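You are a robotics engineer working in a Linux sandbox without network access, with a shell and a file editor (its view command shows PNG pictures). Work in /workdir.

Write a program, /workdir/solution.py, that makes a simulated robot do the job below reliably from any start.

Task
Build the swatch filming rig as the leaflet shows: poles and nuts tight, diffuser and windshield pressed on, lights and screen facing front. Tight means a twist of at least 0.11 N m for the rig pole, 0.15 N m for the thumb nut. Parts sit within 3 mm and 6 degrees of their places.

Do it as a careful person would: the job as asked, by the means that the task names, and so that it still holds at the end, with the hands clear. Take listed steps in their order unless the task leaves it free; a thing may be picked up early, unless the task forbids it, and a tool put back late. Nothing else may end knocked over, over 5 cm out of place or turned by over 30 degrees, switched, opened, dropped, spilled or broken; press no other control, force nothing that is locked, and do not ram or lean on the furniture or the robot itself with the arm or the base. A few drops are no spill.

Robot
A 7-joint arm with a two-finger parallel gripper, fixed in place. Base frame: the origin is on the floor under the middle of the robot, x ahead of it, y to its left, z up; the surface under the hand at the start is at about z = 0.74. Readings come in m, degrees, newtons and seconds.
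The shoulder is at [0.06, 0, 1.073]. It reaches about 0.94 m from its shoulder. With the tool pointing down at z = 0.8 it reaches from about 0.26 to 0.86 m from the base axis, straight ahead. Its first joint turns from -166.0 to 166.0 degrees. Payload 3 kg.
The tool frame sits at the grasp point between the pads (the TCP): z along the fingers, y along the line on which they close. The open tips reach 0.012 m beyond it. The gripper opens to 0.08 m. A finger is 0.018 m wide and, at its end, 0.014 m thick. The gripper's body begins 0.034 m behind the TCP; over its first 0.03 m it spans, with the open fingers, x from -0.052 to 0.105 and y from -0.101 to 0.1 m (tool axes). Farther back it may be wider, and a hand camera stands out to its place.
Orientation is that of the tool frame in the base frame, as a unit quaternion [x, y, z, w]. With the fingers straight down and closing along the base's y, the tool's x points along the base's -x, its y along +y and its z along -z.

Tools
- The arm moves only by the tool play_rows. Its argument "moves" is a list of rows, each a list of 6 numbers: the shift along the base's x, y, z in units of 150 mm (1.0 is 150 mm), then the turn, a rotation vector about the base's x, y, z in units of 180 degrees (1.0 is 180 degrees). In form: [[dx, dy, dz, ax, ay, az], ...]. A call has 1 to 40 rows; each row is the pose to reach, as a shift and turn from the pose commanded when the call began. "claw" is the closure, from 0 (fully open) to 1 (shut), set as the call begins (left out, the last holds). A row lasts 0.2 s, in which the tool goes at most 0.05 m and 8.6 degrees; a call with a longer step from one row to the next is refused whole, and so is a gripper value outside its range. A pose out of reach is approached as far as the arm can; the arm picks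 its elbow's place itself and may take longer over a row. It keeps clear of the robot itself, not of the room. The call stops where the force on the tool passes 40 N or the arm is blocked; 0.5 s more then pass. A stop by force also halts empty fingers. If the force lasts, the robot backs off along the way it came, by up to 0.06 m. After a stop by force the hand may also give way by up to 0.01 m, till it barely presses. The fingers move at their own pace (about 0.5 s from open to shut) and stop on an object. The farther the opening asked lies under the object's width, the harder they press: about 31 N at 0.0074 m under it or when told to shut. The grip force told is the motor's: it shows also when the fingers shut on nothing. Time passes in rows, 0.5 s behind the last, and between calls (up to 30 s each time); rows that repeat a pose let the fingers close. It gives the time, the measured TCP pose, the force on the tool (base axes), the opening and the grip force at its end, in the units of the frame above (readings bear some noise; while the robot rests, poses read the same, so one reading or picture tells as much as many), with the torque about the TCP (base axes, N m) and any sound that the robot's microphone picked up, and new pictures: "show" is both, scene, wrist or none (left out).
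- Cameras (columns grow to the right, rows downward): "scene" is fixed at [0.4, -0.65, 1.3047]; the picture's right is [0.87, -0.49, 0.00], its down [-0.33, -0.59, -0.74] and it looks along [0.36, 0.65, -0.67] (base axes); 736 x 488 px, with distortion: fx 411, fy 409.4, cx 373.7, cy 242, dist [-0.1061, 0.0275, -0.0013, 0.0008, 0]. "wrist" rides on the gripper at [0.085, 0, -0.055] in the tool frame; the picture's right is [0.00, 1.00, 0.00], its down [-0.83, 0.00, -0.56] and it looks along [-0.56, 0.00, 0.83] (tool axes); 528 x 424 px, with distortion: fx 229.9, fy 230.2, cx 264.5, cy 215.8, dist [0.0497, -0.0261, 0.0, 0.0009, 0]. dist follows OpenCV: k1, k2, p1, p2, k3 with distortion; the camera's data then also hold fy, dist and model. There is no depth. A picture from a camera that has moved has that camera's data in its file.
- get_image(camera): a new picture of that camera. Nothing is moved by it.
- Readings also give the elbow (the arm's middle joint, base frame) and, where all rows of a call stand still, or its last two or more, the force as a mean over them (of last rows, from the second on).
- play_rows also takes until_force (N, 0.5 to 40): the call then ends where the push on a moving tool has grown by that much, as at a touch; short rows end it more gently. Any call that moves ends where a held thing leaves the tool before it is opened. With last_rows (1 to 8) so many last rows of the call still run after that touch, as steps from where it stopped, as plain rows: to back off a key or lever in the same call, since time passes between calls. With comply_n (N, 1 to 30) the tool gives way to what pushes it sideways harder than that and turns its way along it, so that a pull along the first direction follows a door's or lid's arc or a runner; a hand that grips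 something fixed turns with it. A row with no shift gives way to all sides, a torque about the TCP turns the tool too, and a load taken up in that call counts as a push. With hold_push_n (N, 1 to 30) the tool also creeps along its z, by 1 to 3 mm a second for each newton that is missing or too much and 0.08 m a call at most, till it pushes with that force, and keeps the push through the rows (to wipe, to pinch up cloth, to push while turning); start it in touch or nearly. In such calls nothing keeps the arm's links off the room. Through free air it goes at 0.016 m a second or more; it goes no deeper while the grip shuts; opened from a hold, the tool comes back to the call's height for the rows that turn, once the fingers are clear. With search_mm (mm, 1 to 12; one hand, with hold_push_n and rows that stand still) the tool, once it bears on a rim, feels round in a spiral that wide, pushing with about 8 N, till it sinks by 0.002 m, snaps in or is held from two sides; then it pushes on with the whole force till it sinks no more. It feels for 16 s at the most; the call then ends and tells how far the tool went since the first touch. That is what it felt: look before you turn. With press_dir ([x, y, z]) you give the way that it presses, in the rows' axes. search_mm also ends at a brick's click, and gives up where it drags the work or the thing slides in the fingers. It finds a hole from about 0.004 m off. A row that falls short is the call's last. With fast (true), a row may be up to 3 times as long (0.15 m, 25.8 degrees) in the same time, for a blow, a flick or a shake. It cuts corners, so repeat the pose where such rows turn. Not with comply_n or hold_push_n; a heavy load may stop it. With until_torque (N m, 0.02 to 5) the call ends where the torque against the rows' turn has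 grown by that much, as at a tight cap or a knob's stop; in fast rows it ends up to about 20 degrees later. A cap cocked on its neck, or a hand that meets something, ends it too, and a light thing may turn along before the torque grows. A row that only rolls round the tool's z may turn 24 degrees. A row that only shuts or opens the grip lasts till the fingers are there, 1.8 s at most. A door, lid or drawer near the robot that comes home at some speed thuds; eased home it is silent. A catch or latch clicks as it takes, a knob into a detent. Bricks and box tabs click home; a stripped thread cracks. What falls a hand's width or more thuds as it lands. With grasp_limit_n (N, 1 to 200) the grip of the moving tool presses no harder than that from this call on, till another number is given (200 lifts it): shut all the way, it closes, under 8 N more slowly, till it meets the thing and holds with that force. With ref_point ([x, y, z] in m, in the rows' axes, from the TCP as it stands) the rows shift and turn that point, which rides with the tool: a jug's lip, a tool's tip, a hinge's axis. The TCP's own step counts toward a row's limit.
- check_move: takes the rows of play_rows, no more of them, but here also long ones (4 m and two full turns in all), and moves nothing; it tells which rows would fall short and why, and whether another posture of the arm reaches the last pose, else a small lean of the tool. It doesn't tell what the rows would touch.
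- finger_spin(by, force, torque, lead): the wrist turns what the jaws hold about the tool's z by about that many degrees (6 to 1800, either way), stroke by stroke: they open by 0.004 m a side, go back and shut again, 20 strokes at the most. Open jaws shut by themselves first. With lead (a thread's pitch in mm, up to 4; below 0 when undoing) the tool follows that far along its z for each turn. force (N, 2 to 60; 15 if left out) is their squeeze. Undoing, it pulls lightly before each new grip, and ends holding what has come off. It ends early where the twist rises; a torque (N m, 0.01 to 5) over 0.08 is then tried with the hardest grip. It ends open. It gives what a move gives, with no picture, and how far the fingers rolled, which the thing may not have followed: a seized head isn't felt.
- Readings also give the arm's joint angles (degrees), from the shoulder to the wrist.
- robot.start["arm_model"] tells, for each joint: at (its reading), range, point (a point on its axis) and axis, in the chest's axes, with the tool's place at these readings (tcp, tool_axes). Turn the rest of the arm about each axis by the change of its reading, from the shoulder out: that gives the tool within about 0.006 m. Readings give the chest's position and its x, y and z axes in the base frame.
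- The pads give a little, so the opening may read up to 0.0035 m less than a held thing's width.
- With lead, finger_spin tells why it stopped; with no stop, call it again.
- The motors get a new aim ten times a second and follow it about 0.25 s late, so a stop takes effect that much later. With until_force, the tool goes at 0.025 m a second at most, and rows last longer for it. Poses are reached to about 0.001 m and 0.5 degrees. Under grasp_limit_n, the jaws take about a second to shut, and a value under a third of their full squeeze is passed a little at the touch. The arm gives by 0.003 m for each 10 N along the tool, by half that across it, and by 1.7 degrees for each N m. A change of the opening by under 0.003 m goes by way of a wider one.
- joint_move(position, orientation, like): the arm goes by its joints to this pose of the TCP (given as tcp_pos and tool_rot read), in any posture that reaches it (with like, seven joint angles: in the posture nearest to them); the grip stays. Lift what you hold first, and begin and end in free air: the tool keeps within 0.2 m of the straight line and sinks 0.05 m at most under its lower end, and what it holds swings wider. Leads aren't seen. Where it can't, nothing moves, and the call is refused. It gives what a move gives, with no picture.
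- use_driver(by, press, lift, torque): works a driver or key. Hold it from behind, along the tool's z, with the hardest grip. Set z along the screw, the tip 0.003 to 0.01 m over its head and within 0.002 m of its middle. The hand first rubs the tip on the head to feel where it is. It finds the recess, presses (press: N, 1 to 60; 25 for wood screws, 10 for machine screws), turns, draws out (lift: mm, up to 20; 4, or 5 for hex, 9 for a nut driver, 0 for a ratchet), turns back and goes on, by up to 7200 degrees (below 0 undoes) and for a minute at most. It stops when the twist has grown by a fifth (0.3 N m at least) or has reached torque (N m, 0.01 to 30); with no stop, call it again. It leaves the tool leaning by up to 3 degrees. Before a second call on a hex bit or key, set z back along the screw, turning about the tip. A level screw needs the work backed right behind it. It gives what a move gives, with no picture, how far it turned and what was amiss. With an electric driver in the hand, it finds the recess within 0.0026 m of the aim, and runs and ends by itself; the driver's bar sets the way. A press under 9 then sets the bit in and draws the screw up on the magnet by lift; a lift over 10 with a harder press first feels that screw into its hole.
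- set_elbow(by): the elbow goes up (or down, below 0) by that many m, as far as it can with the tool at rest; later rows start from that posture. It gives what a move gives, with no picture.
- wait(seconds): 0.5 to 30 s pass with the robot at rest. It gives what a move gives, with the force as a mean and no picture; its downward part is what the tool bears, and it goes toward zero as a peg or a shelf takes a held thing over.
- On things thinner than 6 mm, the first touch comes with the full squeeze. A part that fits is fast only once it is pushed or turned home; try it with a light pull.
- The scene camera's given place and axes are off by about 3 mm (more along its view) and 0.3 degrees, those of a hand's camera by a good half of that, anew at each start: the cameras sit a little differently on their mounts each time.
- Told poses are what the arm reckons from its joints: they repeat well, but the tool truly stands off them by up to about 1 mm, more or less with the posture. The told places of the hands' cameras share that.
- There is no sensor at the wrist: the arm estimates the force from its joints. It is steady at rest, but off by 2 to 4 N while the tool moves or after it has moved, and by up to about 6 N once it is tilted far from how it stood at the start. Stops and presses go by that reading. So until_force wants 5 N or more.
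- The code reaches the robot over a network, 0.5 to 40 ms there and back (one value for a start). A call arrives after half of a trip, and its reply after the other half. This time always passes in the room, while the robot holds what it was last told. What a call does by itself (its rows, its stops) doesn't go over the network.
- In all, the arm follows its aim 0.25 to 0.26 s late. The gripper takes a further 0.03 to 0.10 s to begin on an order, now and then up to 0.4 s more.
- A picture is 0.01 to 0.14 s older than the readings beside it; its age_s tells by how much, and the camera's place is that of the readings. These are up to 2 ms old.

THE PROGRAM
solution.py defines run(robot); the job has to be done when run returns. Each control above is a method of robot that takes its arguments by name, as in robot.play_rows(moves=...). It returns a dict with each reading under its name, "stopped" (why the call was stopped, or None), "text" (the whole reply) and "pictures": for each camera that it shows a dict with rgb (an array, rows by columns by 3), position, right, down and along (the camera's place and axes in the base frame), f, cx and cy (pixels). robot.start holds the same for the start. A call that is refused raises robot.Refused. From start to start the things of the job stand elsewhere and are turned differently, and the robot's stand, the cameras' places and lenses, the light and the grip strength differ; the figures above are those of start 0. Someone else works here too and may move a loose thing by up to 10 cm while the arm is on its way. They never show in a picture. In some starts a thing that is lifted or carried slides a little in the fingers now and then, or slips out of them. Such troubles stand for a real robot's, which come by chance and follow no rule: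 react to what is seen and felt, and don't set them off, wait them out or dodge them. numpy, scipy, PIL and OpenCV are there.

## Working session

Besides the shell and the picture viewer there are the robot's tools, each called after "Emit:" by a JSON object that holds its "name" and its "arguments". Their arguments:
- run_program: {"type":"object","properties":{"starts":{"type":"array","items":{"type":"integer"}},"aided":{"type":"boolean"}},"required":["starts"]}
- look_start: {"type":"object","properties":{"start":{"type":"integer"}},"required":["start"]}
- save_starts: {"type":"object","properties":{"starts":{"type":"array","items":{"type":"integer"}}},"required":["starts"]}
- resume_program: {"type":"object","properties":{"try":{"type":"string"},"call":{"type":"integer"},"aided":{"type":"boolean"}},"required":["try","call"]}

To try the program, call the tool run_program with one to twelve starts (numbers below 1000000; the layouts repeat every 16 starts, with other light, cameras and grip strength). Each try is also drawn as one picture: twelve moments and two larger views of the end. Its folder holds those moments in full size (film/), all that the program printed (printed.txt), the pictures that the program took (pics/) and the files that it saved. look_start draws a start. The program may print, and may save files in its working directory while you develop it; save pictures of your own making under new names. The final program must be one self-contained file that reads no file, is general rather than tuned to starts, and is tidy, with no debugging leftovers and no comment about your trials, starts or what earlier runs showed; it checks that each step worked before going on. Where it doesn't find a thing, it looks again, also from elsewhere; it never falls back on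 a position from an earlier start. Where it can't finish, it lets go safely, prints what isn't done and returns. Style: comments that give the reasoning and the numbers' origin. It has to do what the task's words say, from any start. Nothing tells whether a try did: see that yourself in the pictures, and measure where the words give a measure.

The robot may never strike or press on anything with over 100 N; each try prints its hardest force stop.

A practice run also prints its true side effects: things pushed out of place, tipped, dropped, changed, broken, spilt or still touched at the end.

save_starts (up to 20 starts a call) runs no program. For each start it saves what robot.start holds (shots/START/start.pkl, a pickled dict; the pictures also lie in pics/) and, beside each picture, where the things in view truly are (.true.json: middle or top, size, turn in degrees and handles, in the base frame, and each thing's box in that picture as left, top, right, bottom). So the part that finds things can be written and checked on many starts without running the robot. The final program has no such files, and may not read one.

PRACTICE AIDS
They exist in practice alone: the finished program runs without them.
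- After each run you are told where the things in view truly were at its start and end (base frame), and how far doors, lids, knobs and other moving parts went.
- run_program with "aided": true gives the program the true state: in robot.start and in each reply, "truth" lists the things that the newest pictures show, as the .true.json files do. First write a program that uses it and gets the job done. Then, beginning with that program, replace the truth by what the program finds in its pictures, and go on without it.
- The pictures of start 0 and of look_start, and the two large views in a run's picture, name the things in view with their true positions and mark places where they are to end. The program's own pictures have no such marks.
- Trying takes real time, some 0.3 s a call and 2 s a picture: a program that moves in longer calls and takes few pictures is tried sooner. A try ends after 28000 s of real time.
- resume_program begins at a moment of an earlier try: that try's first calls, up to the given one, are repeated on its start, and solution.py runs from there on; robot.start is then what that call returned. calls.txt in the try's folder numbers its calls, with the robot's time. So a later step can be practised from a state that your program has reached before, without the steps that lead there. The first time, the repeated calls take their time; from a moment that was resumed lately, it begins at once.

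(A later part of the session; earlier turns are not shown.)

```bash
cd /workdir; cat src/g_build.py | tail -n +420
```

```text
        def lower(force):
            arm.move_by((seated[2, 3] - 6 - arm.aim[2, 3]) * Z, 1.2, until_force=force)
            self.check()
            self.note("down", goal)
            return (arm.pose @ self.held.pose - goal)[2, 3]

        # A part that lands on the rim is tried again a little to the side; sliding it would drag the rig.
        rim_height, tries = step.entry, [(*peck, 0) for peck in PECKS]
        if step.kind is MICROPHONE:
            # Its peg goes in if it is turned right to about 7 degrees.
            tries[7:7] = [(0, 0, twist) for twist in (17, -17, 25, -25)]
            tries[1:1] = [(0, 0, twist) for twist in (8, -8)]
        for radius, direction, twist in tries:
            aside = radius * turn(Z, direction)[:3, :3] @ np.cross(Z, seated[:3, 1])
            arm.move_by((seated[2, 3] + rim_height + 2.5 - arm.aim[2, 3]) * Z, 4)
            self.move(nudged(seated, aside + (rim_height + 2.5) * Z, twist * Z, goal[:3, 3]), 4)
            height = lower(6)
            if height < rim_height - 1.3:
                break
            rim_height = max(rim_height, height - 1)
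        else:
            raise Trouble(f"the {step.name} didn't go in")
        if not step.torque:
            for force in (10, 18):
                height = lower(force)
                if arm.snapped if step.kind is WINDSHIELD else height - rim_height + step.entry < 2.5:
                    return
            raise Trouble(f"the {step.name} stopped {height:.1f} mm short of its seat")

    def hang_diffuser(self, before):
        """Leans the ring light back with the diffuser, and leaves that standing in its groove.

        It can't be pressed home so: the ring light tips at 1 N, and the catch takes 3 N.
        """
        arm, ring = self.arm, self.rig["ring light"].pose
        # Leant a little beyond its rest, the ring light presses back on the diffuser.
        lower_edge = leaning(ring, -(RING_LEAN + 1.5) * X) @ shift(0, -DIFFUSER_RADIUS, RING_FACE + 0.5)
        hold = shift(DIFFUSER_RADIUS * Y) @ turn(Z, bearing((inv(ring) @ before)[:3, 0])) @ inv(self.held.pose)

        def tool(height, tilt):
            return lower_edge @ shift(height * Y) @ turn(X, tilt) @ hold

        # The lower edge goes in first and is let down till it bears, which centres it in the groove.
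        self.move(shift(3 * Z) @ before @ inv(self.held.pose), 3)
        self.move(tool(3, 8), 1.2)
        arm.move(tool(-7, 8), 0.8, until_force=5)
        height = (inv(lower_edge) @ arm.pose @ inv(hold))[1, 3]
        self.note("down", before)
        if not arm.reply["stopped"]:
            arm.move_by(50 * ring[:3, 2] + 8 * Z, 3)
            raise Trouble("the diffuser didn't catch in the groove")
        arm.play([tool(height + 0.3, tilt) for tilt in spread(0, 8, 0.5)[::-1]])
        self.held = None
        arm.stay(3, gap=opening(self.width))
        arm.move_by(30 * ring[:3, 2], 4)

    def press_diffuser(self):
        """Pinches the diffuser and the ring light together until the catch is heard."""
        for side in (0, 35, -35):
            gap = self.right_ring(-RING_LEAN * X * (side == 0), side)
            if self.arm.snapped:
                self.rig["diffuser"] = Body(DIFFUSER, self.rig["ring light"].pose @ shift(RING_FACE * Z))
                return
            if gap < RING_FACE + GROOVE + 2:
                raise Trouble("the diffuser has fallen off the ring light")
        raise Trouble("the diffuser didn't snap on")

    def right_ring(self, lean, side=0):
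        """Pinches the ring light's rim from above, stands it upright and seats it; returns the width pinched."""
        arm, ring = self.arm, self.rig["ring light"]
        upright, gap = ring.pose, 45
        both = [body for body in self.rig.values() if body.shape in (RING_LIGHT, DIFFUSER)]
        round_by, flips = np.array(list(itertools.product(range(-60, 61, 15), (0, 180)))).T
        grasps = np.array([turn(Z, by) @ shift(0, 52, 14) @ turn(X, 90) @ turn(Z, flip) for by, flip in zip(round_by, flips)])
        costs, postures = self.room(*both).costs(leaning(upright, lean) @ grasps, gap)
        best = (costs + np.abs(round_by - side) / 30).argmin()
        if np.isinf(costs[best]):
            raise Trouble("the hand can't get at the ring light's rim")
        path = [leaning(upright, share * lean) @ grasps[best] for share in np.linspace(1, 0, 18)]
        arm.stay(gap=gap)
        self.travel(path[0] @ shift(-60 * Z), postures[best], Body(RING_LIGHT, leaning(upright, lean)))
        try:
            self.move(path[0], 5)
            arm.stay(2, gap=0, grasp_limit_n=60)
            width = arm.gap
            self.check(arm.play(path))
            arm.move_by(-6 * Z, 1, until_force=6)
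        finally:
            arm.stay(2, gap=gap)
            self.rig_views = self.back_off()
        return width

    def screw(self, step):
        """Turns the held part until it is tight: in long strokes if the hand has room to sweep all round."""
        arm, home = self.arm, self.arm.aim
        poses = np.array([home @ turn(Z, by) for by in range(0, 360, 10)])
        postures = self.kinematics.follow(poses, arm.joints)[0]
        roomy = self.room().clearance(poses, postures, opening(self.width)).min() > 4
        # A nut takes seven turns, a pole three.
        for _ in range(8 if roomy else 100):
            stopped = arm.spin(720 if roomy else 40, step.torque)
            self.note("spin", home @ self.held.pose)
            if stopped:
                break
            # The hand wanders from stroke to stroke, and drags the rig along.
            roll = bearing((inv(home) @ arm.aim)[:3, 0]) if roomy else 0
            arm.move(shift((arm.aim - home)[2, 3] * Z) @ home @ turn(Z, roll))
        if "torque asked for" not in str(stopped):
            self.let_go()
            raise Trouble(f"the {step.name} didn't come tight ({stopped})")

    def set_down(self, target):
        kind = self.held.shape
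        target, _ = self.bring(target, Z, 8)
        self.arm.move(shift(-0.5 * Z) @ target @ inv(self.held.pose), 1, until_force=5)
        self.check()
        self.note("set", target)
        self.loose.append(Body(kind, target))
        self.let_go()

    def put_away(self):
        """Sets what is held, or still hangs in the fingers, down on a free spot."""
        kind, room = self.held.shape, self.room()
        if self.arm.gap < 1.2:
            self.held = None
            return
        if self.arm.gap < self.width - 6:
            # It has slid down to a thinner end, such as a pole's stud.
            top = Body(kind, self.arm.pose @ self.held.pose).points[:, 2].max()
            self.held.pose = inv(self.arm.pose) @ shift((self.arm.pose[2, 3] - top) * Z) @ self.arm.pose @ self.held.pose
            self.width = self.arm.gap
        for ups in (kind.steady, [rest.up for rest in kind.rests]):
            targets = [shift(*spot, 0) @ turn(Z, yaw) @ kind.resting(up)
                       for spot in room.free_spots(kind.radius) for up in ups for yaw in range(0, 360, 30)]
            options = [self.aim_at(target)[:2] for target in targets if room.box_gaps(target[None], kind)[0].min() > 12]
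            cost, target = min(options, key=lambda option: option[0], default=(np.inf, None))
            if np.isfinite(cost):
                return self.set_down(target)
        raise Trouble(f"there is no place to set the {kind.name} down")

    def make_room_for_screwing(self):
        """Shoves the foot by a few cm if the hand can't stand upright over both its studs."""
        def cost_at(pose):
            return sum(room.grasp_costs(step.kind, pose @ step.seat, False, True)[0].min() for step in STEPS if step.torque)

        room = self.room(self.foot)
        if cost_at(self.foot.pose) > 2 * AWKWARD:
            plan = plan_shove(room, self.foot, cost_at, 40)
            if plan.cost < cost_at(self.foot.pose):
                self.shove(self.foot, plan)

    def clear_way(self, step, part):
        """Lays aside the neighbour that keeps the hand from a part or its place."""
        goal, options = self.goal_of(step), [(Plan(), None)]
        for other in self.loose:
            near = min(norm(other.middle - spot) for spot in (part.middle, goal[:3, 3])) < 150 + other.shape.radius
            if near and other is not part and other.shape not in self.laid_aside:
                onward = plan_transfer(self.room(part, other), part, goal, bool(step.torque)).cost
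                if np.isfinite(onward):
                    its = next(its for its in STEPS if its.kind is other.shape and its.name not in self.rig)
                    plan = plan_transfer(self.room(other), other, self.goal_of(its), bool(its.torque),
                                         self.room().free_spots(other.shape.radius))
                    options.append((plan._replace(cost=plan.cost + onward), other))
        plan, other = min(options, key=lambda option: option[0].cost)
        if np.isinf(plan.cost):
            raise Trouble(f"the hand can't get at the {step.name} or its place")
        self.laid_aside.append(other.shape)
        return plan, other

    def advance(self, steps):
        """Makes one move towards the first of a panel's steps that can be taken without much bother."""
        options = []
        for step in steps:
            options += [(plan_transfer(self.room(part), part, self.goal_of(step), bool(step.torque)), step, part)
                        for part in self.loose if part.shape is step.kind]
            plan, chosen, part = min(options, key=lambda option: option[0].cost)
            if plan.cost < 5 * AWKWARD:
                break
        if np.isinf(plan.cost):
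            plan, part = self.clear_way(chosen, part)
        if plan.way is not None:
            return self.shove(part, plan)
        self.pick(part, plan)
        return self.put_on(chosen) if plan.target is None else self.set_down(plan.target)

    def inspect(self, views):
        """Checks that all that was put on the rig is still there, and that the ring light stands upright."""
        for name in [name for name in self.rig if name not in ("foot", "diffuser")]:
            lean = self.lean_on_rig(name, views)
            if lean.any():
                self.right_ring(lean)
                raise Trouble("the ring light was leaning")

    def recover(self):
        """Frees the hand and finds out how things stand now."""
        near, self.rig_views = self.arm.pose[:3, 3], []
        if self.held:
            self.put_away()
        self.arm.stay(gap=FULL_GAP)
        self.take_stock(near)
        self.inspect(self.views)

    def steps_left(self):
        return [step for step in STEPS if step.name not in self.rig]

    def build(self):
        """Works through the leaflet; gives up after several failures with no part gained in between."""
        failures, troubled = Counter(), False
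        for _ in range(8 * len(STEPS)):
            try:
                if troubled:
                    self.recover()
                troubled, left = False, self.steps_left()
                if not left:
                    for name in ("foot", "cross bar", "ring light"):
                        self.rig_views.append(self.look_again(self.rig[name], self.rig_views or self.views))
                    self.inspect(self.rig_views)
                    return self.park()
                if len(left) == len(STEPS):
                    self.make_room_for_screwing()
                self.advance([step for step in left if PANEL_OF[step.name] == PANEL_OF[left[0].name]])
            except Trouble as trouble:
                failures[len(self.rig)] += 1
                if failures[len(self.rig)] > 6:
                    raise
                print(f"Trying again: {trouble}.")
                troubled = True
        raise Trouble("the work doesn't get on")

    def park(self):
        """Takes the hand up, a good way over the finished rig."""
        toward = turn(Z, bearing(self.arm.pose[:3, 3] - self.kinematics.shoulder))
        pose = shift(*self.kinematics.shoulder[:2], HIGH + 180) @ toward @ shift(420 * X) @ DOWN
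        self.travel(pose, self.kinematics.inverse(pose)[0][0])

    def give_up(self):
        """Leaves nothing in the hand: a part that fits nowhere is let go as low as the hand can sink."""
        if self.held:
            try:
                self.put_away()
            except Trouble:
                self.arm.move_by((TABLE + 15 - self.arm.aim[2, 3]) * Z, 4, until_force=6)
                self.let_go()


def run(robot):
    builder = Builder(robot)
    try:
        builder.survey()
        builder.build()
        print("The rig is built.")
    except (Trouble, robot.Refused) as trouble:
        left = ", ".join(step.name for step in builder.steps_left()) or "the last check"
        print(f"Stopping, as {trouble}. Not done: {left}.")
        builder.give_up()
```

```bash
cd /workdir; cat src/e_plan.py
```

```text
# ----------------------------------------------------------------------------- planning

SLACK = 6.0         # room between each open finger and the part
BACK_OFF = 25.0     # the last stretch of an approach runs along the fingers
AMPLE = 25.0        # more clearance than this earns nothing
AWKWARD = 3.0       # a pick that costs more than this has little room or is near a joint's end
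REGRASP = 3.0       # the cost of having to take hold of a part once more
LOW = 40.0          # things lower than this pass under the hand's body, and don't topple if shoved

Grasps = namedtuple("Grasps", "poses width cost")
# What to do next with a part. tool: the hand's pose in the part's frame when it comes to it with
# that gap. Then it either shoves the part a way, or holds it at grasp and takes it to the rig,
# or to a target on the table if there is one.
Plan = namedtuple("Plan", "cost tool gap posture way grasp width target", defaults=[np.inf] + [None] * 7)


def opening(width):
    return int(min(FULL_GAP, round(width + 2 * SLACK)))


@functools.cache
def grasps_of(kind):
    """Tool poses in a part's frame: every grip from all round its closing axis, at several depths."""
    pad = np.array([(x, 0, z) for x in spread(-8, 8, 2) for z in spread(-5, 11, 2)])
    found = []
    for grip in kind.grips:
        sides = [side for across in (Z, np.cross(Z, grip.axis)) for side in (across, -across)]
        poses = []
        for tilt, anchor in itertools.product(np.arange(0, 360, 7.5), grip.anchors):
            ahead = turn(grip.axis, tilt)[:3, 2]
            lifts = [0 * Z] + [by * up for up in sides if dot(up, ahead) < -0.55 for by in (3, 6, 8.5, 10.5, 12)]
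            for lift, closing in itertools.product(lifts, (grip.axis, -grip.axis)):
                poses.append(shift(anchor + lift - 3 * ahead))
                poses[-1][:3, :3] = np.stack([np.cross(closing, ahead), closing, ahead], 1)
        poses = np.array(poses)
        hand = hand_shape(round(grip.width))
        poses = poses[gaps_to(poses, hand.bounds[2:], kind.points).min(1) > 1.9]
        poses = poses[carry_each(poses, hand.corners[:16])[:, 2].min(1) > kind.sunk]
        pressed = [kind.distance(carry_each(poses, pad + side * (grip.width / 2 - 1.2) * Y).transpose(0, 2, 1)) < 0
                   for side in (-1, 1)]
        cover = np.min(np.sum(pressed, 2), 0)
        cover = cover / cover.max()
        found += [(pose, grip.width, grip.cost + kind.dislike(pose) + 3 * (1 - share) ** 2)
                  for pose, share in zip(poses, cover) if share > 0.3]
    return Grasps(*map(np.array, zip(*found)))


def gaps_to(poses, bounds, points):
    """How far the points keep from each of the boxes that ride on each pose (up to a few cm)."""
    gaps = np.full((len(poses), len(bounds)), 2 * AMPLE, np.float32)
    middles, halves = bounds.mean(1).astype(np.float32), (bounds[:, 1] - bounds[:, 0]).astype(np.float32) / 2
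    points = points.astype(np.float32)
    for first in range(0, len(poses), 24):
        part = poses[first:first + 24]
        back = inv(part).astype(np.float32)
        centres, extents = carry_each(part, middles), np.abs(part[:, :3, :3]) @ halves.T + AMPLE + 6
        lows, highs = (centres - extents).min(0).T, (centres + extents).max(0).T
        for k, (middle, half) in enumerate(zip(middles, halves)):
            near = points[((points > lows[k]) & (points < highs[k])).all(1)]
            if len(near):
                excess = np.abs(carry_each(back, near) - middle[:, None]) - half[:, None]
                gaps[first:first + 24, k] = outside(excess.transpose(0, 2, 1)).min(1)
    return gaps


def thinned(points, step):
    return points[np.unique((points // step).astype(int), axis=0, return_index=True)[1]]


class Room:
    """What the arm has to keep clear of: the table, the bodies on it and the walls."""

    def __init__(self, kinematics, bodies, borders, clutter=np.zeros((0, 3))):
        # Any border of the table is taken for a wall, unless the robot stands beyond it.
        self.kinematics, self.borders = kinematics, borders
        self.walls = [(normal, offset) for normal, offset in borders if offset > 0]
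        points = np.concatenate([body.points for body in bodies] + [clutter])
        self.points = thinned(points[np.argsort(-points[:, 2])], 5)

    def box_gaps(self, poses, shape):
        corners = carry_each(poses, shape.corners).reshape(len(poses), 3, -1, 8)
        gaps = gaps_to(poses, shape.bounds, self.points)
        for normal, offset in self.walls:
            gaps = np.minimum(gaps, offset - np.einsum("c,ncbk->nbk", normal, corners).max(2))
        return gaps, corners[:, 2].min(2) - TABLE

    def clearance(self, poses, postures, gap, held=None):
        """The room to spare about hand and arm, after allowing for how well each bit is known."""
        gaps, heights = self.box_gaps(poses, hand_shape(gap))
        # The fingers are near what was measured, so less will do for them, and least under their tips.
        beside = gaps_to(shift(8 * Z) @ poses, hand_shape(gap).bounds[:4], self.points)
        spare = [3 * beside.min(1) - 4, 25 * (np.minimum(gaps, heights)[:, :4].min(1) - 1.2),
                 gaps[:, 4:].min(1) - 6, 2.5 * heights[:, 4:].min(1) - 10]
        centres, radii = self.kinematics.balls(postures)
        high = self.points[self.points[:, 2] > (centres[..., 2] - radii).min() - AMPLE]
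        if len(high):
            spare.append((KDTree(high).query(centres, distance_upper_bound=100)[0] - radii).min(1))
        spare += [(offset - centres @ normal - radii).min(1) for normal, offset in [(-Z, -TABLE), *self.walls]]
        if held is not None:
            spare.append(np.min(self.box_gaps(poses @ held.pose, held.shape), (0, 2)) - 2)
        return np.minimum(np.min(spare, 0), AMPLE)

    def costs(self, poses, gap):
        """How awkward it is to open or shut the fingers at each pose, and the postures for it."""
        costs, postures = np.full(len(poses), np.inf), np.zeros((len(poses), 7))
        tilt = angle(poses[:, :3, 2], -Z)
        lowest = (poses[:, 2, :3] @ hand_shape(gap).corners.T).min(1) + poses[:, 2, 3]
        left = np.flatnonzero((tilt < 95) & (lowest > TABLE + 1.2))
        if len(left):
            postures[left], ease = self.kinematics.inverse(poses[left])
            left, ease = left[ease > 0.2], ease[ease > 0.2]
        spare = np.full(len(left), AMPLE)
        for back, up in ((0, 0), (BACK_OFF, 0), (BACK_OFF, 50)):
            if len(left):
                there = shift(up * Z) @ poses[left] @ shift(-back * Z)
                near, easy = self.kinematics.follow(there, postures[left])
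                ease, spare = np.minimum(ease, easy), np.minimum(spare, self.clearance(there, near, gap))
                keep = (ease > 0.2) & (spare > 0)
                left, ease, spare = left[keep], ease[keep], spare[keep]
        if len(left):
            camera_low = np.maximum(-poses[left, 2, 0], 0)
            costs[left] = (4 * (1 - np.minimum(ease, 1)) ** 2 + 4 * (1 - spare / AMPLE) ** 3 + 6 * np.exp(-spare / 3)
                           + 0.5 * (tilt[left] / 45) ** 2 + camera_low)
        return costs, postures

    def grasp_costs(self, kind, pose, loose, upright=False, span=0):
        """For each grasp of a part at a pose: its cost, and the best tool pose and posture among those alike."""
        grasps = grasps_of(kind)
        poses = pose @ kind.alike[:, None] @ grasps.poses
        costs, postures = np.full(poses.shape[:2], np.inf), np.zeros(poses.shape[:2] + (7,))
        usable = np.abs(poses[..., 2, 1]) < 0.05 if loose else np.ones(poses.shape[:2], bool)
        if upright:
            usable &= (poses[..., 2, 2] < -0.999) & (norm(grasps.poses[:, :2, 3]) < 0.1)
        for width in set(grasps.width):
            chosen = usable & (grasps.width == width)
            costs[chosen], postures[chosen] = self.costs(poses[chosen], opening(max(width, span)))
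        # A part that is held far from its middle may swivel between the pads.
        costs += np.abs(np.cross(poses[..., :3, 3] - carry(pose, kind.middle), poses[..., :3, 1])[..., 2]) / 60
        best = costs.argmin(0), np.arange(costs.shape[1])
        return costs[best] + grasps.cost / 2, poses[best], postures[best]

    def headroom(self, spots):
        """How far it is from each spot to the nearest thing that isn't low."""
        return KDTree(self.points[self.points[:, 2] > TABLE + LOW, :2]).query(spots[..., :2])[0]

    def free_spots(self, radius, count=3):
        """Roomy places on the table at a handy distance, the best first."""
        spots = np.mgrid[-200:900:20, -900:900:20].reshape(2, -1).T.astype(float)
        distance = norm(spots - self.kinematics.shoulder[:2])
        free = KDTree(self.points[:, :2]).query(spots)[0]
        inside = np.min([offset - spots @ normal[:2] for normal, offset in self.borders], 0)
        worth = np.minimum(free, radius + 40) + np.minimum(self.headroom(spots), 190) / 2 - np.abs(distance - 560) / 3
        worth[(inside < radius + 25) | (free < 0.6 * radius + 15) | (free > 200) | (distance < 360)] = -np.inf
        chosen = []
        while len(chosen) < count and np.isfinite(worth.max()):
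            chosen.append(spots[worth.argmax()])
            worth[norm(spots - chosen[-1]) < 110] = -np.inf
        return chosen

    def viewpoint(self, target, views, gap, others, elevations=(35, 55)):
        """The tool pose and posture from which a look at some points adds most to the given views."""
        last, middle = views[-1], target.mean(0)
        eye = carry(inv(last.carrier), last.eye)
        sideways = unit(np.cross(middle - self.kinematics.shoulder, Z))
        poses = np.array([
            shift(middle - distance * (turn(Z, yaw) @ turn(Y, elevation))[:3, 0]) @ turn(sideways, outward)
            @ turn(Z, yaw + askew) @ turn(Y, min(elevation - 45, 0)) @ DOWN @ shift(-eye)
            for distance, elevation, yaw, askew, outward
            in itertools.product((150, 200, 260, 340), elevations, range(0, 360, 20), (-25, 0, 25), (0, 25))])

        def knowledge(eyes):
            # Left and right edges check each other, so a picture tells most about the sideways direction.
            level = unit(np.cross(eyes - middle, Z))
            axes = np.stack([level, np.cross(level, unit(eyes - middle)) / 2.5], 2)
            return axes @ axes.transpose(0, 2, 1) / (100 + norm(eyes - middle))[:, None, None] ** 2

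        eyes = carry_each(poses, eye[None])[..., 0]
        known = knowledge(np.array([view.eye for view in views])).sum(0)
        shown = last.sees(carry(last.carrier, carry_each(inv(poses), target).transpose(0, 2, 1)), margin=15).mean(1)
        costs = np.log(np.einsum("nii->n", inv(known + knowledge(eyes))[:, :2, :2])) + 4 * (1 - shown)
        postures, ease = self.kinematics.inverse(poses)
        costs += 2 * (1 - np.minimum(ease, 1)) ** 2 + np.abs(postures[:, 4]) / 200
        best = np.inf, None
        for k in np.argsort(costs):
            if costs[k] < best[0] and ease[k] > 0.2 and self.clearance(poses[[k]], postures[[k]], gap)[0] >= AMPLE:
                hidden = np.any([other.blocks(eyes[k], target + 5 * unit(eyes[k] - target), 0) for other in others], 0)
                best = min(best, (costs[k] + 4 * hidden.mean(), k))
        return None if best[1] is None else (poses[best[1]], postures[best[1]])

    def route(self, start, start_posture, end, end_posture, gap, held=None):
        """The lowest clear way between two poses, as (pose, posture) stops for moves by the joints."""
        def raised(pose, posture, level):
            inward = unit((self.kinematics.shoulder - pose[:3, 3]) * (X + Y))
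            poses = np.array([shift((level - pose[2, 3]) * Z + by * inward) @ pose for by in (0, 30, 60, 100, -50)])
            postures, ease = self.kinematics.follow(poses, posture)
            return [(p, q) for p, q, e in zip(poses, postures, ease) if e > 0.15 and level > pose[2, 3] + 10][:1]

        best = -np.inf, None
        for level in np.arange(min(start[2, 3], end[2, 3]), TABLE + 560, 40):
            stops = [(start, start_posture), *raised(start, start_posture, level),
                     *raised(end, end_posture, level), (end, end_posture)]
            path = np.concatenate([np.linspace(a, b, 2 + int(np.abs((b - a) / [1, 1, 2, 1, 3, 3, 6]).max() / 1.2))
                                   for (_, a), (_, b) in zip(stops, stops[1:])])
            poses = self.kinematics.forward(path)[0]
            spare = self.clearance(poses, path, gap, held)
            # Near its ends a way can't have more room than the ends have.
            wanted = np.min([np.full(len(path), AMPLE - 5)] + [
                spare[k] - 3 + 0.15 * norm(poses[:, :3, 3] - poses[k, :3, 3]) for k in (0, -1)], 0)
            margin = (spare - wanted).min()
            if margin >= 0:
                return stops[1:]
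            if margin > best[0] and spare.min() > min(spare[0], spare[-1], 3) - 3:
                best = margin, stops[1:]
        return best[1]


def cheapest(plans):
    return min(plans, key=lambda plan: plan.cost, default=Plan())


def plan_transfer(room, part, goal, upright, spots=None):
    """The first move on the cheapest way to a goal.

    The way leads over the table if no grasp suits both ends, or if spots are given for that.
    """
    kind, grasps = part.shape, grasps_of(part.shape)
    place = room.grasp_costs(kind, goal, False, upright)[0]
    picks = [(0, *room.grasp_costs(kind, part.pose, True))]
    if picks[0][1].min() > AWKWARD:
        picks += [(span, *room.grasp_costs(kind, part.pose @ by, True, span=span)) for by, span in kind.rough]
    easiest = min(pick[1].min() for pick in picks)

    def transfers(onward, target):
        for (nudge, _), (span, costs, poses, postures) in zip([(np.eye(4), 0), *kind.rough], picks):
            k = (costs + onward).argmin()
            yield Plan((costs + onward)[k] + bool(span), inv(part.pose) @ poses[k], opening(max(grasps.width[k], span)),
                       postures[k], None, inv(part.pose @ nudge) @ poses[k], grasps.width[k], target)

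    best, stages = next(transfers(place, None)) if spots is None else Plan(), []
    spots = room.free_spots(kind.radius) if spots is None else spots
    # A part that has fallen over may first have to be turned round as it lies.
    lying = [(spot, part.pose[2, :3], 3 * REGRASP) for spot in spots if part.pose[2, 2] < 0.9]
    lying += [(spot, up, 3 * REGRASP) for spot in spots[:1] for up in (X, Y) if part.pose[2, 2] < -0.9]
    for spot, up, reluctance in [*itertools.product(spots, kind.steady, [1.5]), *lying]:
        if best.cost <= easiest + place.min() + REGRASP + reluctance:
            break
        for yaw in range(0, 360 // (len(kind.alike) if abs(up[2]) > 0.9 else 1), 30):
            pose = shift(*spot, 0) @ turn(Z, yaw) @ kind.resting(up)
            if room.box_gaps(pose[None], kind)[0].min() > 12:
                costs = room.grasp_costs(kind, pose, True)[0]
                stages.append((pose, costs, (costs + place).min() + REGRASP))
        for pose, costs, onward in stages:
            onward = min(onward, *[(costs + other[1]).min() + REGRASP + other[2] for other in stages])
            best = cheapest([best, *transfers(costs + onward, pose)])
    if easiest > AWKWARD + REGRASP and part.points[:, 2].max() < TABLE + LOW:
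        def cost_at(pose):
            # Even where it still can't be gripped, it is better off farther from the tall things.
            gain = np.diff([room.headroom(carry(at, kind.middle)) for at in (part.pose, pose)])[0]
            return min(room.grasp_costs(kind, pose, True)[0].min(), 40 - gain / 5 if gain > 5 else np.inf)

        shove = plan_shove(room, part, cost_at, 80)
        best = cheapest([best, shove._replace(cost=shove.cost + REGRASP + place.min())])
    return best


def plan_shove(room, body, cost_at, farthest):
    """The best way to shove a body along the table, given the cost of working with it at a pose."""
    def room_at(way):
        return Body(body.shape, shift(way) @ body.pose).distance(room.points).min()

    points, up, plans = body.points - body.middle, body.pose[2, :3], []
    for by in range(0, 360, 90 if yaw_sector(body.shape, up) else 30):
        # Two fingers apart, square to a face, keep the body from turning.
        yaw = turn(Z, bearing(body.pose[:3, np.abs(up).argmin()]) + by)
        ahead, across = yaw[:3, :2].T
        gap = int(min(FULL_GAP, 0.4 * np.ptp(points @ across)))
        face = body.middle * (X + Y) + (points @ ahead).min() * ahead + (TABLE + 7) * Z
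        leads, leans, flips = np.array(list(itertools.product((5, 7, 10, 14), range(-30, 21, 10), (0, 180)))).T
        poses = np.array([shift(face - (9 + lead) * ahead) @ yaw @ turn(Y, lean) @ turn(Z, flip) @ DOWN @ shift(-12 * Z)
                          for lead, lean, flip in zip(leads, leans, flips)])
        costs, postures = Room(room.kinematics, [body], room.borders, room.points).costs(poses, gap)
        for length in range(10, farthest + 1, 10):
            way = length * ahead
            if np.isinf(costs.min()) or room_at(way) < min(room_at(0 * way), 3) or not within(
                    room.borders, body.points + way, 10).all():
                break
            both = np.maximum(costs, room.costs(shift(way) @ poses, gap)[0]) + leads / 100
            k = both.argmin()
            plans.append(Plan(both[k] + length / 50 + cost_at(shift(way) @ body.pose), inv(body.pose) @ poses[k], gap,
                              postures[k], way + leads[k] * ahead))
    return cheapest(plans)
```

```bash
cd /workdir; cat src/d_arm.py src/b_parts.py
```

```text
# ----------------------------------------------------------------------------- the arm

DOWN = np.diag([-1.0, 1.0, -1.0, 1.0])      # fingers down, the camera looking along +x
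FULL_GAP = 80.0
# The links' lengths, read off arm_model, and the elbow's angle when the wrist is farthest out.
UPPER_ARM, FOREARM, ELBOW_ASIDE, WRIST_ASIDE, WRIST_BACK = 316.0, 384.0, 82.5, 88.0, 207.0
STRETCHED = 26.8


@functools.cache
def hand_shape(gap):
    """The hand in the tool frame: four blocks for the fingers, then the body, camera and flange."""
    fingers = [Box(width, (side * (gap / 2 + inner), side * (gap / 2 + outer)), z)
               for width, inner, outer, z in ((18, 0, 15, (-6, 12)), (21, 6, 25, (-34, -6))) for side in (-1, 1)]
    return Shape(*fingers, Box(34, 204, (-50, -34)), Box(54, 208, (-100, -50)), Box((-52, 0), 44, (-100, -44)),
                 Box((68, 112), 44, (-90, -44)), Box((0, 85), 30, (-105, -70)), Box((-88, 45), 90, (-165, -100)),
                 step=100)


@functools.cache
def hand_in_view(gap):
    return Shape(*hand_shape(gap).solids[:6], step=100)


class Kinematics:
    """The arm's geometry, worked out for many postures (rows of seven joint angles) at once."""

    def __init__(self, start):
        model, chest = start["arm_model"], 1000 * np.array(start["chest position"])
        self.zero, self.limits = np.array(model["at"]), np.array(model["range"]).T
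        self.points, self.axes = chest + 1000 * np.array(model["point"]), unit(np.array(model["axis"]))
        self.tool = told_pose(start)
        self.shoulder = self.points[0]

    def forward(self, postures):
        """The tool's poses, and each joint's point and axis."""
        link, points, axes = np.tile(np.eye(4), (len(postures), 1, 1)), [], []
        for point, axis, change in zip(self.points, self.axes, np.radians(postures - self.zero).T):
            points.append(link[:, :3, :3] @ point + link[:, :3, 3])
            axes.append(link[:, :3, :3] @ axis)
            twist = np.zeros((4, 4))
            twist[:3, :3], twist[:3, 3] = np.cross(np.eye(3), axis), np.cross(point, axis)
            change = change[:, None, None]
            link = link @ (np.eye(4) + np.sin(change) * twist + (1 - np.cos(change)) * (twist @ twist))
        return link @ self.tool, np.stack(points, 1), np.stack(axes, 1)

    def linearised(self, postures, poses):
        """The Jacobians and what is missing to the poses; 300 mm count as much as a radian."""
        tool, points, axes = self.forward(postures)
        jacobian = np.concatenate([np.cross(axes, tool[:, None, :3, 3] - points) / 300, axes], 2)
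        spin = np.cross(tool[:, :3, :3], poses[:, :3, :3], axis=1).sum(2) / 2
        return jacobian.transpose(0, 2, 1), np.hstack([(poses - tool)[:, :3, 3] / 300, spin])

    def follow(self, poses, near, spared=()):
        """Postures for the poses near the given ones, with their ease; a spared joint moves little."""
        poses = np.reshape(poses, (-1, 4, 4))
        postures = np.zeros((len(poses), 7)) + near
        tool = self.forward(postures)[0]
        postures[:, 6] += bearing((tool.transpose(0, 2, 1) @ poses)[:, :2, 0])
        give = np.where(np.isin(np.arange(7), spared), 0.05, 1)[:, None]
        busy = np.arange(len(poses))
        for _ in range(25):
            jacobian, error = self.linearised(postures[busy], poses[busy])
            back = give * jacobian.transpose(0, 2, 1)
            step = np.degrees(back @ np.linalg.solve(jacobian @ back + 2e-3 * np.eye(6), error[..., None]))[..., 0]
            postures[busy] += step / np.maximum(np.abs(step).max(1, keepdims=True) / 20, 1)
            postures[:, :6] = np.clip(postures[:, :6], *self.limits[:, :6])
            postures[:, 3] = np.maximum(postures[:, 3], STRETCHED)
            busy = busy[norm(error) > 2e-4]
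            if not len(busy):
                break
        middle = self.limits[:, 6].mean()
        postures[:, 6] = middle + wrap(postures[:, 6] - middle)
        reached = np.abs(self.forward(postures)[0] - poses).max(1) @ [40, 40, 40, 1] < 0.8
        return postures, np.where(reached, self.ease(postures), -1)

    def every_posture(self, poses):
        """All postures for each pose, by steps of the last joint; NaN where there is none."""
        x, y, ahead, tcp = (poses[:, None, :3, k] for k in range(4))
        roll = np.radians(np.repeat(spread(*self.limits[:, 6], 7), 2))[:, None]
        side = np.cos(roll) * y + np.sin(roll) * x
        out = np.cross(ahead, side)
        span = tcp - WRIST_BACK * ahead - WRIST_ASIDE * out - self.shoulder
        upper, lower = np.hypot([UPPER_ARM, FOREARM], ELBOW_ASIDE)
        with np.errstate(invalid="ignore"):
            elbow = np.radians(STRETCHED) + np.arccos((dot(span, span) - upper ** 2 - lower ** 2) / (2 * upper * lower))
            along = FOREARM + UPPER_ARM * np.cos(elbow) + ELBOW_ASIDE * np.sin(elbow)
            pitch = np.arctan2(dot(span, out), dot(span, ahead)) + np.resize([-1, 1], len(roll)) * np.arccos(
                along / np.hypot(dot(span, out), dot(span, ahead)))
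        forearm = np.cos(pitch)[..., None] * ahead + np.sin(pitch)[..., None] * out
        under = unit(along[..., None] * forearm - span)
        hinge = np.cross(forearm, under)
        up = np.cos(elbow)[..., None] * forearm - np.sin(elbow)[..., None] * under
        lean = np.cross(Z, up)
        lean = unit(lean) * np.sign(dot(lean, hinge))[..., None]

        def about(axis, a, b):
            return np.arctan2(dot(axis, np.cross(a, b)), dot(a, b))

        return np.degrees(np.stack(np.broadcast_arrays(
            about(Z, Y, lean), about(lean, Z, up), about(up, lean, hinge), elbow, about(forearm, hinge, side),
            pitch, roll[:, 0]), -1))

    def ease(self, postures):
        """1 or more well inside the arm's range, 0 at a joint's end or at full stretch."""
        room = np.minimum(postures - self.limits[0], self.limits[1] - postures) / [20, 15, 20, 10, 15, 15, 15]
        return np.nan_to_num(np.minimum(room.min(-1), (postures[..., 3] - STRETCHED) / 30), nan=-1)

    def inverse(self, poses):
        """Postures and their ease: elbow straight up where that will do, else swung aside."""
        poses = np.reshape(poses, (-1, 4, 4))
        toward = bearing(poses[:, :3, 3] - WRIST_BACK * poses[:, :3, 2] - self.shoulder)
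        postures, ease = self.follow(poses, np.outer(toward, np.eye(7)[0]) + [0, 25, 0, 85, 0, 60, 0], spared=2)
        hard = np.flatnonzero(ease < 0.6)
        others = self.every_posture(poses[hard])
        aside = np.abs(np.sin(np.radians(others[..., 1])) * np.sin(np.radians(others[..., 2])))
        easy = np.minimum(self.ease(others), 0.9) * np.nan_to_num(1 - 0.7 * aside ** 2 - np.abs(others[..., 4]) / 1000)
        for k, options, rated in zip(hard, others, easy):
            if rated.max() > max(ease[k], 0):
                postures[k], ease[k] = options[rated.argmax()], rated.max()
        return postures, ease

    def balls(self, postures):
        """Centres and radii of balls that hold the forearm and the wrist."""
        _, points, axes = self.forward(postures)
        wrist, forearm, side, tool = points[:, 5], axes[:, 4], axes[:, 5], axes[:, 6]
        head = points[:, 6] + dot(wrist - points[:, 6], tool)[:, None] * tool
        centres = [head - 30 * tool, head + 20 * tool, wrist, wrist + 75 * side, wrist + 80 * side - 70 * forearm,
                   wrist + 60 * side - 140 * forearm, *[wrist - back * forearm for back in (200, 260, 320, 384)]]
        return np.stack(centres, 1), np.array([55, 52, 58, 58, 45, 45, 62, 62, 65, 70])


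def told_pose(reply):
    pose = shift(1000 * np.array(reply["tcp_pos"]))
    pose[:3, :3] = Rotation.from_quat(reply["tool_rot"]).as_matrix()
    return pose


def line(start, end, step=45.0, turn_step=8.0):
    """Poses along a straight move, within what one row may do (50 mm, 8.6 degrees)."""
    offset, rotation = difference(start, end)
    count = int(np.ceil(max(norm(offset) / step, norm(rotation) / turn_step, 1)))
    return [nudged(start, offset * k / count, rotation * k / count) for k in range(1, count + 1)]


class Arm:
    """The robot's controls in this program's units. aim is the pose last commanded."""

    def __init__(self, robot):
        self.robot, self.snapped = robot, False
        self.take(robot.start)
        self.aim = self.pose

    def take(self, reply):
        self.reply = reply
        self.snapped |= "snap" in reply["text"]
        self.pose = told_pose(reply)
        self.gap = 1000 * reply["finger_gap"]
        self.joints = np.array(reply["joint angles"])

    def arrived(self, pose):
        offset, rotation = difference(self.pose, pose)
        there = not self.reply["stopped"] and norm(offset) < 4 and norm(rotation) < 2.5
        self.aim = pose if there else self.pose
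        return there

    def play(self, poses, gap=None, **options):
        """Goes through the poses; tells whether the arm got to the end of them."""
        if gap is not None:
            options["claw"] = float(np.clip(1 - gap / FULL_GAP, 0, 1))
        for first in range(0, len(poses), 40):
            part = poses[first:first + 40]
            rows = [(np.concatenate(difference(self.aim, pose)) / np.repeat([150, 180], 3)).tolist() for pose in part]
            self.take(self.robot.play_rows(moves=rows, **options))
            if not self.arrived(part[-1]):
                return False
        return True

    def swing(self, pose, posture):
        """Goes to a pose by the joints, ending in the given posture."""
        try:
            self.take(self.robot.joint_move(
                position=(pose[:3, 3] / 1000).tolist(), like=posture.tolist(),
                orientation=Rotation.from_matrix(pose[:3, :3]).as_quat().tolist()))
        except self.robot.Refused:
            return False
        return self.arrived(pose)

    def spin(self, degrees, torque):
        """Screws on what is between the fingers (M6, so 1 mm a turn); returns why it stopped, if it did."""
        self.take(self.robot.finger_spin(by=degrees, force=20, torque=torque, lead=1.0))
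        self.aim = self.pose
        return self.reply["stopped"]

    def move(self, pose, step=45.0, **options):
        return self.play(line(self.aim, pose, step), **options)

    def move_by(self, offset, step=45.0, **options):
        return self.move(shift(offset) @ self.aim, step, **options)

    def stay(self, rows=1, **options):
        return self.play([self.aim] * rows, **options)


# ----------------------------------------------------------------------------- the kit
# Sizes are measured on close pictures of the parts. A part's x runs to the right and its y to
# the back as the leaflet draws it, z up from its lowest face; the two rings have z along the
# direction in which they shine.

# Where a part may be pinched: closing axis, width there, points between the pads, reluctance.
Grip = namedtuple("Grip", "axis width anchors cost", defaults=[0.0])
# How a part may be found: the axis that points up, and how high it stands in which holder.
Rest = namedtuple("Rest", "up height holder", defaults=[0.0, None])


class Kind(Shape):
    """A kind of part.

    steady: how it may be set down. rough: turns that the shutting fingers may give it, with the width
    that they then span. turns: in how many turns about z it fits alike. sunk: fingers keep above this z.
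    dislike: what a grasp costs extra, given the tool's pose in the part's frame. telltale: the side
    with print or a hole, if little else tells its top from its bottom.
    """

    def __init__(self, name, *solids, rests=(Rest(Z),), steady=(), grips=(), rough=(), turns=1, sunk=-99,
                 dislike=lambda tool: 0, telltale=None, **more):
        super().__init__(*solids, **more)
        self.name, self.rests, self.steady, self.grips, self.rough = name, rests, steady, grips, rough
        self.sunk, self.dislike, self.telltale = sunk, dislike, telltale
        self.alike = np.array([turn(Z, 360 * k / turns) for k in range(turns)])

    def resting(self, up, height=0.0):
        """Its pose when it rests over the base frame's origin with the given axis up."""
        pose = turn(X, 180) if up[2] < 0 else turn(unit(np.cross(up, Z)), angle(up, Z))
        x, y, _ = carry(pose, self.middle)
        return shift(-x, -y, TABLE + height - carry(pose, self.points)[:, 2].min()) @ pose


def rests(*ups):
    return [Rest(up) for up in ups]


DECK = 24.0                     # height of the foot's top
STUD_X, STUD_Y = 95.0, 30.0     # the foot's two studs
POLE_BODY = 75.0
BAR_TOP = 16.0
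SOCKET_X = 60.0                 # the bar's outer sockets; a third lies between them
PEG, PEG_LENGTH = 11.4, 12.0    # the square peg of the microphone and both lights
RING_PEG_END = 147.0            # from the ring light's centre
RING_FACE, GROOVE = 16.0, 3.0
DIFFUSER_RADIUS = 59.0
ROUND = 24                      # the turns in which a round part is tried

PARTS_BLOCK = Shape(Box((-83, 27), 44, (-6, 12.5), "wood", 2.0))
FILTER_HOLDER = Shape(Box(60, 40, (-4, 15), "wood", 2.0))
PHONE_STAND = Shape(Box(100, 56, (-6, 20.5), "wood", 2.0))
REMOTE_HOLDER = Kind("remote's holder", Box(50, 40, (-4, 12), "wood", 2.0), turns=2)

FOOT = Kind(
    "rig foot", Box(230, 120, (0, DECK), "dark", 1.0),
    *[Round([(3, DECK), (3, 32), (2.2, 33)], at=(x, STUD_Y)) for x in (-STUD_X, STUD_X)],
    marks=[rim(62, 25, (0, 20, DECK - 0.5)), rim(76, 11, (0, -40, DECK - 0.5)), rim(32, 12, (80, -30, DECK - 0.5))],
    step=6)
POLE = Kind(
    "rig pole", Round([(11, 0), (11, POLE_BODY)], "metal"), Round([(3, POLE_BODY), (3, 98), (2, 99)]),
    rests=rests(Z, X), steady=[Z], turns=ROUND, grips=[Grip(Y, 22, [66 * Z, 52 * Z])])
BATTERY = Kind(
    "battery pack", Box(60, 23, (0, 34), "white", 2.5), rests=rests(Z, Y, X), steady=[Z], turns=2,
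    grips=[Grip(Y, 23, [20 * Z]), Grip(X, 60, [20 * Z], 0.5)], telltale=Z)
BAR = Kind(
    "cross bar", Box(220, 26, (0, BAR_TOP), "dark", 1.0),
    marks=[rim(12.5, 12.5, (x, 0, BAR_TOP - 0.5)) for x in (-SOCKET_X, 0, SOCKET_X)],
    rough=[(nudged(np.eye(4), 0, by * X, -13 * np.sign(by) * Y), 26) for by in (-10, -5, 5, 10)],
    rests=rests(Z, Y), steady=[Z, Y], turns=2,
    grips=[Grip(Y, 26, [8 * Z]), *[Grip(Y, 26, [(-x, 0, 8), (x, 0, 8)], cost) for x, cost in ((30, 1), (60, 5))]])
NUT = Kind(
    "thumb nut", Round([(12.7, 0), (12.7, 15.8)], "red", bevel=1.0), rests=rests(Z, X), steady=[Z], turns=ROUND,
    grips=[Grip(Y, 25.5, [7.5 * Z])], telltale=-Z)
# How the microphone's peg is turned is seen in the hand, unless the camera leans over its head.
MICROPHONE = Kind(
    "microphone", Box(PEG, PEG, (0, PEG_LENGTH), bevel=0.5), Round([(10.4, PEG_LENGTH), (10.4, 45)], "blue", bevel=1.2),
    Round([(7.9, 45), (7.9, 64), (5.5, 69)], "metal"), rests=rests(Z, X), steady=[Z], turns=4,
    grips=[Grip(turn(Z, by)[:3, 0], 20.8, [34 * Z]) for by in range(0, 90, 15)],
    dislike=lambda tool: 8 * (tool[2, 0] > 0.01))
FILL_LIGHT = Kind(
    "fill light", Box(PEG, PEG, (0, PEG_LENGTH), bevel=0.5), Round([(8.5, PEG_LENGTH), (8.5, 30)]),
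    Box(39.6, (-8.2, 13.8), (30, 70), "dark", 1.0),
    *[Box((20 * side, 23 * side), (-16, 2), (30, 70), "dark", 0.4) for side in (-1, 1)],
    *[Box((16.3 * side, 20 * side), (-16, -13), (30, 70), "dark", 0.4) for side in (-1, 1)],
    Box(40, (-16, -8), (30, 33), "dark", 0.4), decals=[Box(34, (-9, -7), (33, 67), "diodes")],
    rests=[Rest(Z, 6, PARTS_BLOCK), *rests(-Y, Y, X, -X, -Z, Z)], steady=[-Y, Y],
    grips=[Grip(X, 46, [(0, -6, 54)])])
FILTER = Kind(
    "colour filter", Box(38, 3, (0, 50), "orange", 0.3), rests=[Rest(Z, 4, FILTER_HOLDER), Rest(Y)], steady=[Y],
    turns=2, grips=[Grip(Y, 3, [42 * Z]), Grip(X, 38, [42 * Z], 2.0)])
WINDSHIELD = Kind(
    "foam windshield", Round([(12, 0), (14.1, 3), (14.6, 17), (14.2, 28.5), (11, 33.7), (1, 35.5)], "pink"),
    rests=rests(Z, X), steady=[Z], turns=ROUND, grips=[Grip(Y, 28, [17 * Z])], telltale=-Z)
# The ring light's face lies at the bottom of a groove, which takes the diffuser with 1 mm of play.
RING_LIGHT = Kind(
    "ring light", Round([(62, 0), (62, RING_FACE + GROOVE)], "dark", bore=60.7, bevel=0),
    Round([(40.2, 0), (40.2, RING_FACE + GROOVE)], "dark", bore=38, bevel=0),
    Round([(60.3, RING_FACE), (60.3, RING_FACE + 0.5)], "cream", bore=40.6, bevel=0),
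    Round([(61, 0), (61, RING_FACE)], "dark", bore=40),
    Box(22, (PEG_LENGTH - RING_PEG_END, -60), (0, RING_FACE), "dark"),
    Box(PEG, (-RING_PEG_END, PEG_LENGTH - RING_PEG_END), (8 - PEG / 2, 8 + PEG / 2), bevel=0.5),
    creases=False, sought=("dark", "cream"), rests=rests(Z, -Z), steady=[Z, -Z],
    grips=[Grip(X, 22, [(0, -78, 8), (0, -90, 8)]), Grip(X, 24, [(-50, 0, 9), (50, 0, 9)], 2.0)],
    dislike=lambda tool: max(abs(tool[2, 3] - 8) - 7, 0))
DIFFUSER = Kind(
    "diffuser ring", Round([(DIFFUSER_RADIUS, 0), (DIFFUSER_RADIUS, 11)], "milky", bore=41), steady=[Z], turns=ROUND,
    sunk=GROOVE, grips=[Grip(X, 18, [(50, 0, 6.3), (50, 0, 7.3)])], dislike=lambda tool: angle(tool[:3, 2], -Z) / 4)
REMOTE = Kind(
    "shutter remote", Box(30, 9.5, (0, 50), "yellow", 2.5), decals=[Box(15, 10, (26, 42), "dark"), Box(9, 10, (11, 20))],
    rests=[Rest(Z), Rest(Z, 4, REMOTE_HOLDER), *rests(Y, X)], steady=[Z], turns=2,
    rough=[(turn(Z, by), 32) for by in (-40, -20, 20, 40)], grips=[Grip(X, 30, [36 * Z]), Grip(Y, 9.5, [40 * Z], 1.0)])
PHONE = Kind(
    "phone", Box(74, 9, (0, 146), "teal", 3.0), decals=[Box(70, (-5, -4), (3, 143), "dark")], sought=("dark", "teal"),
    rests=[Rest(Z, 6, PHONE_STAND), *rests(-Y, Y, Z)], steady=[Z, -Y],
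    grips=[Grip(X, 74, [125 * Z, 105 * Z, 80 * Z]), Grip(Y, 9, [125 * Z], 1.0)])
# The leaflet is a board that leans back by 30 degrees. It is found by its dark last picture.
LEAFLET = Shape(Box(420, (0, 3), (-1, 304), bevel=0), step=8)
LEAFLET_PICTURE = Kind("leaflet", Box((61, 191), (-0.3, 0), (11.5, 78.5), "dark", 0),
                       sought=("dark", "red", "teal", "pink"), rests=[Rest(turn(X, 30)[:3, 2], 17)])

# One step of the leaflet. seat: the part's place in the foot's frame. guides: what it has to
# meet. entry: how far it slides from the first touch to its seat. torque: how tight, in N m.
Step = namedtuple("Step", "name kind seat guides entry torque", defaults=[0.0])
BAR_SEAT = shift(0, STUD_Y, DECK + POLE_BODY)
SOCKET = BAR_SEAT @ shift(0, 0, BAR_TOP - PEG_LENGTH)
RING_SEAT = SOCKET @ shift(0, RING_FACE / 2, RING_PEG_END) @ turn(X, 90)
RING_LEAN = 8.5                 # how far the ring light can lean in its socket and still rest there
# The leaflet's panels, in order. Within a panel the order is free; the low part had best come
# first, as the tall ones would be in the hand's way. Torques are half as much again as asked for.
PANELS = [
    [Step("battery pack", BATTERY, shift(0, 20, 12), ["foot"], 12),
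     Step("left pole", POLE, shift(-STUD_X, STUD_Y, DECK), ["foot"], 9, 0.2),
     Step("right pole", POLE, shift(STUD_X, STUD_Y, DECK), ["foot"], 9, 0.2)],
    [Step("cross bar", BAR, BAR_SEAT, ["left pole", "right pole"], 24)],
    [Step("left nut", NUT, BAR_SEAT @ shift(-STUD_X, 0, BAR_TOP), ["left pole", "cross bar"], 8, 0.23),
     Step("right nut", NUT, BAR_SEAT @ shift(STUD_X, 0, BAR_TOP), ["right pole", "cross bar"], 8, 0.23)],
    [Step("fill light", FILL_LIGHT, SOCKET @ shift(SOCKET_X, 0, 0), ["cross bar"], PEG_LENGTH),
     Step("microphone", MICROPHONE, SOCKET @ shift(-SOCKET_X, 0, 0), ["cross bar"], PEG_LENGTH)],
    [Step("colour filter", FILTER, SOCKET @ shift(SOCKET_X, -10.5, 33), ["fill light"], 37),
     Step("windshield", WINDSHIELD, SOCKET @ shift(-SOCKET_X, 0, 44), ["microphone"], 24)],
    [Step("ring light", RING_LIGHT, RING_SEAT, ["cross bar"], PEG_LENGTH)],
    [Step("diffuser", DIFFUSER, RING_SEAT @ shift(0, 0, RING_FACE), ["ring light"], GROOVE)],
    [Step("shutter remote", REMOTE, shift(80, -30, 8), ["foot"], 16),
     Step("phone", PHONE, shift(0, -40, 6), ["foot"], 18)]]
STEPS = [step for panel in PANELS for step in panel]
PANEL_OF = {step.name: number for number, panel in enumerate(PANELS) for step in panel}
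```

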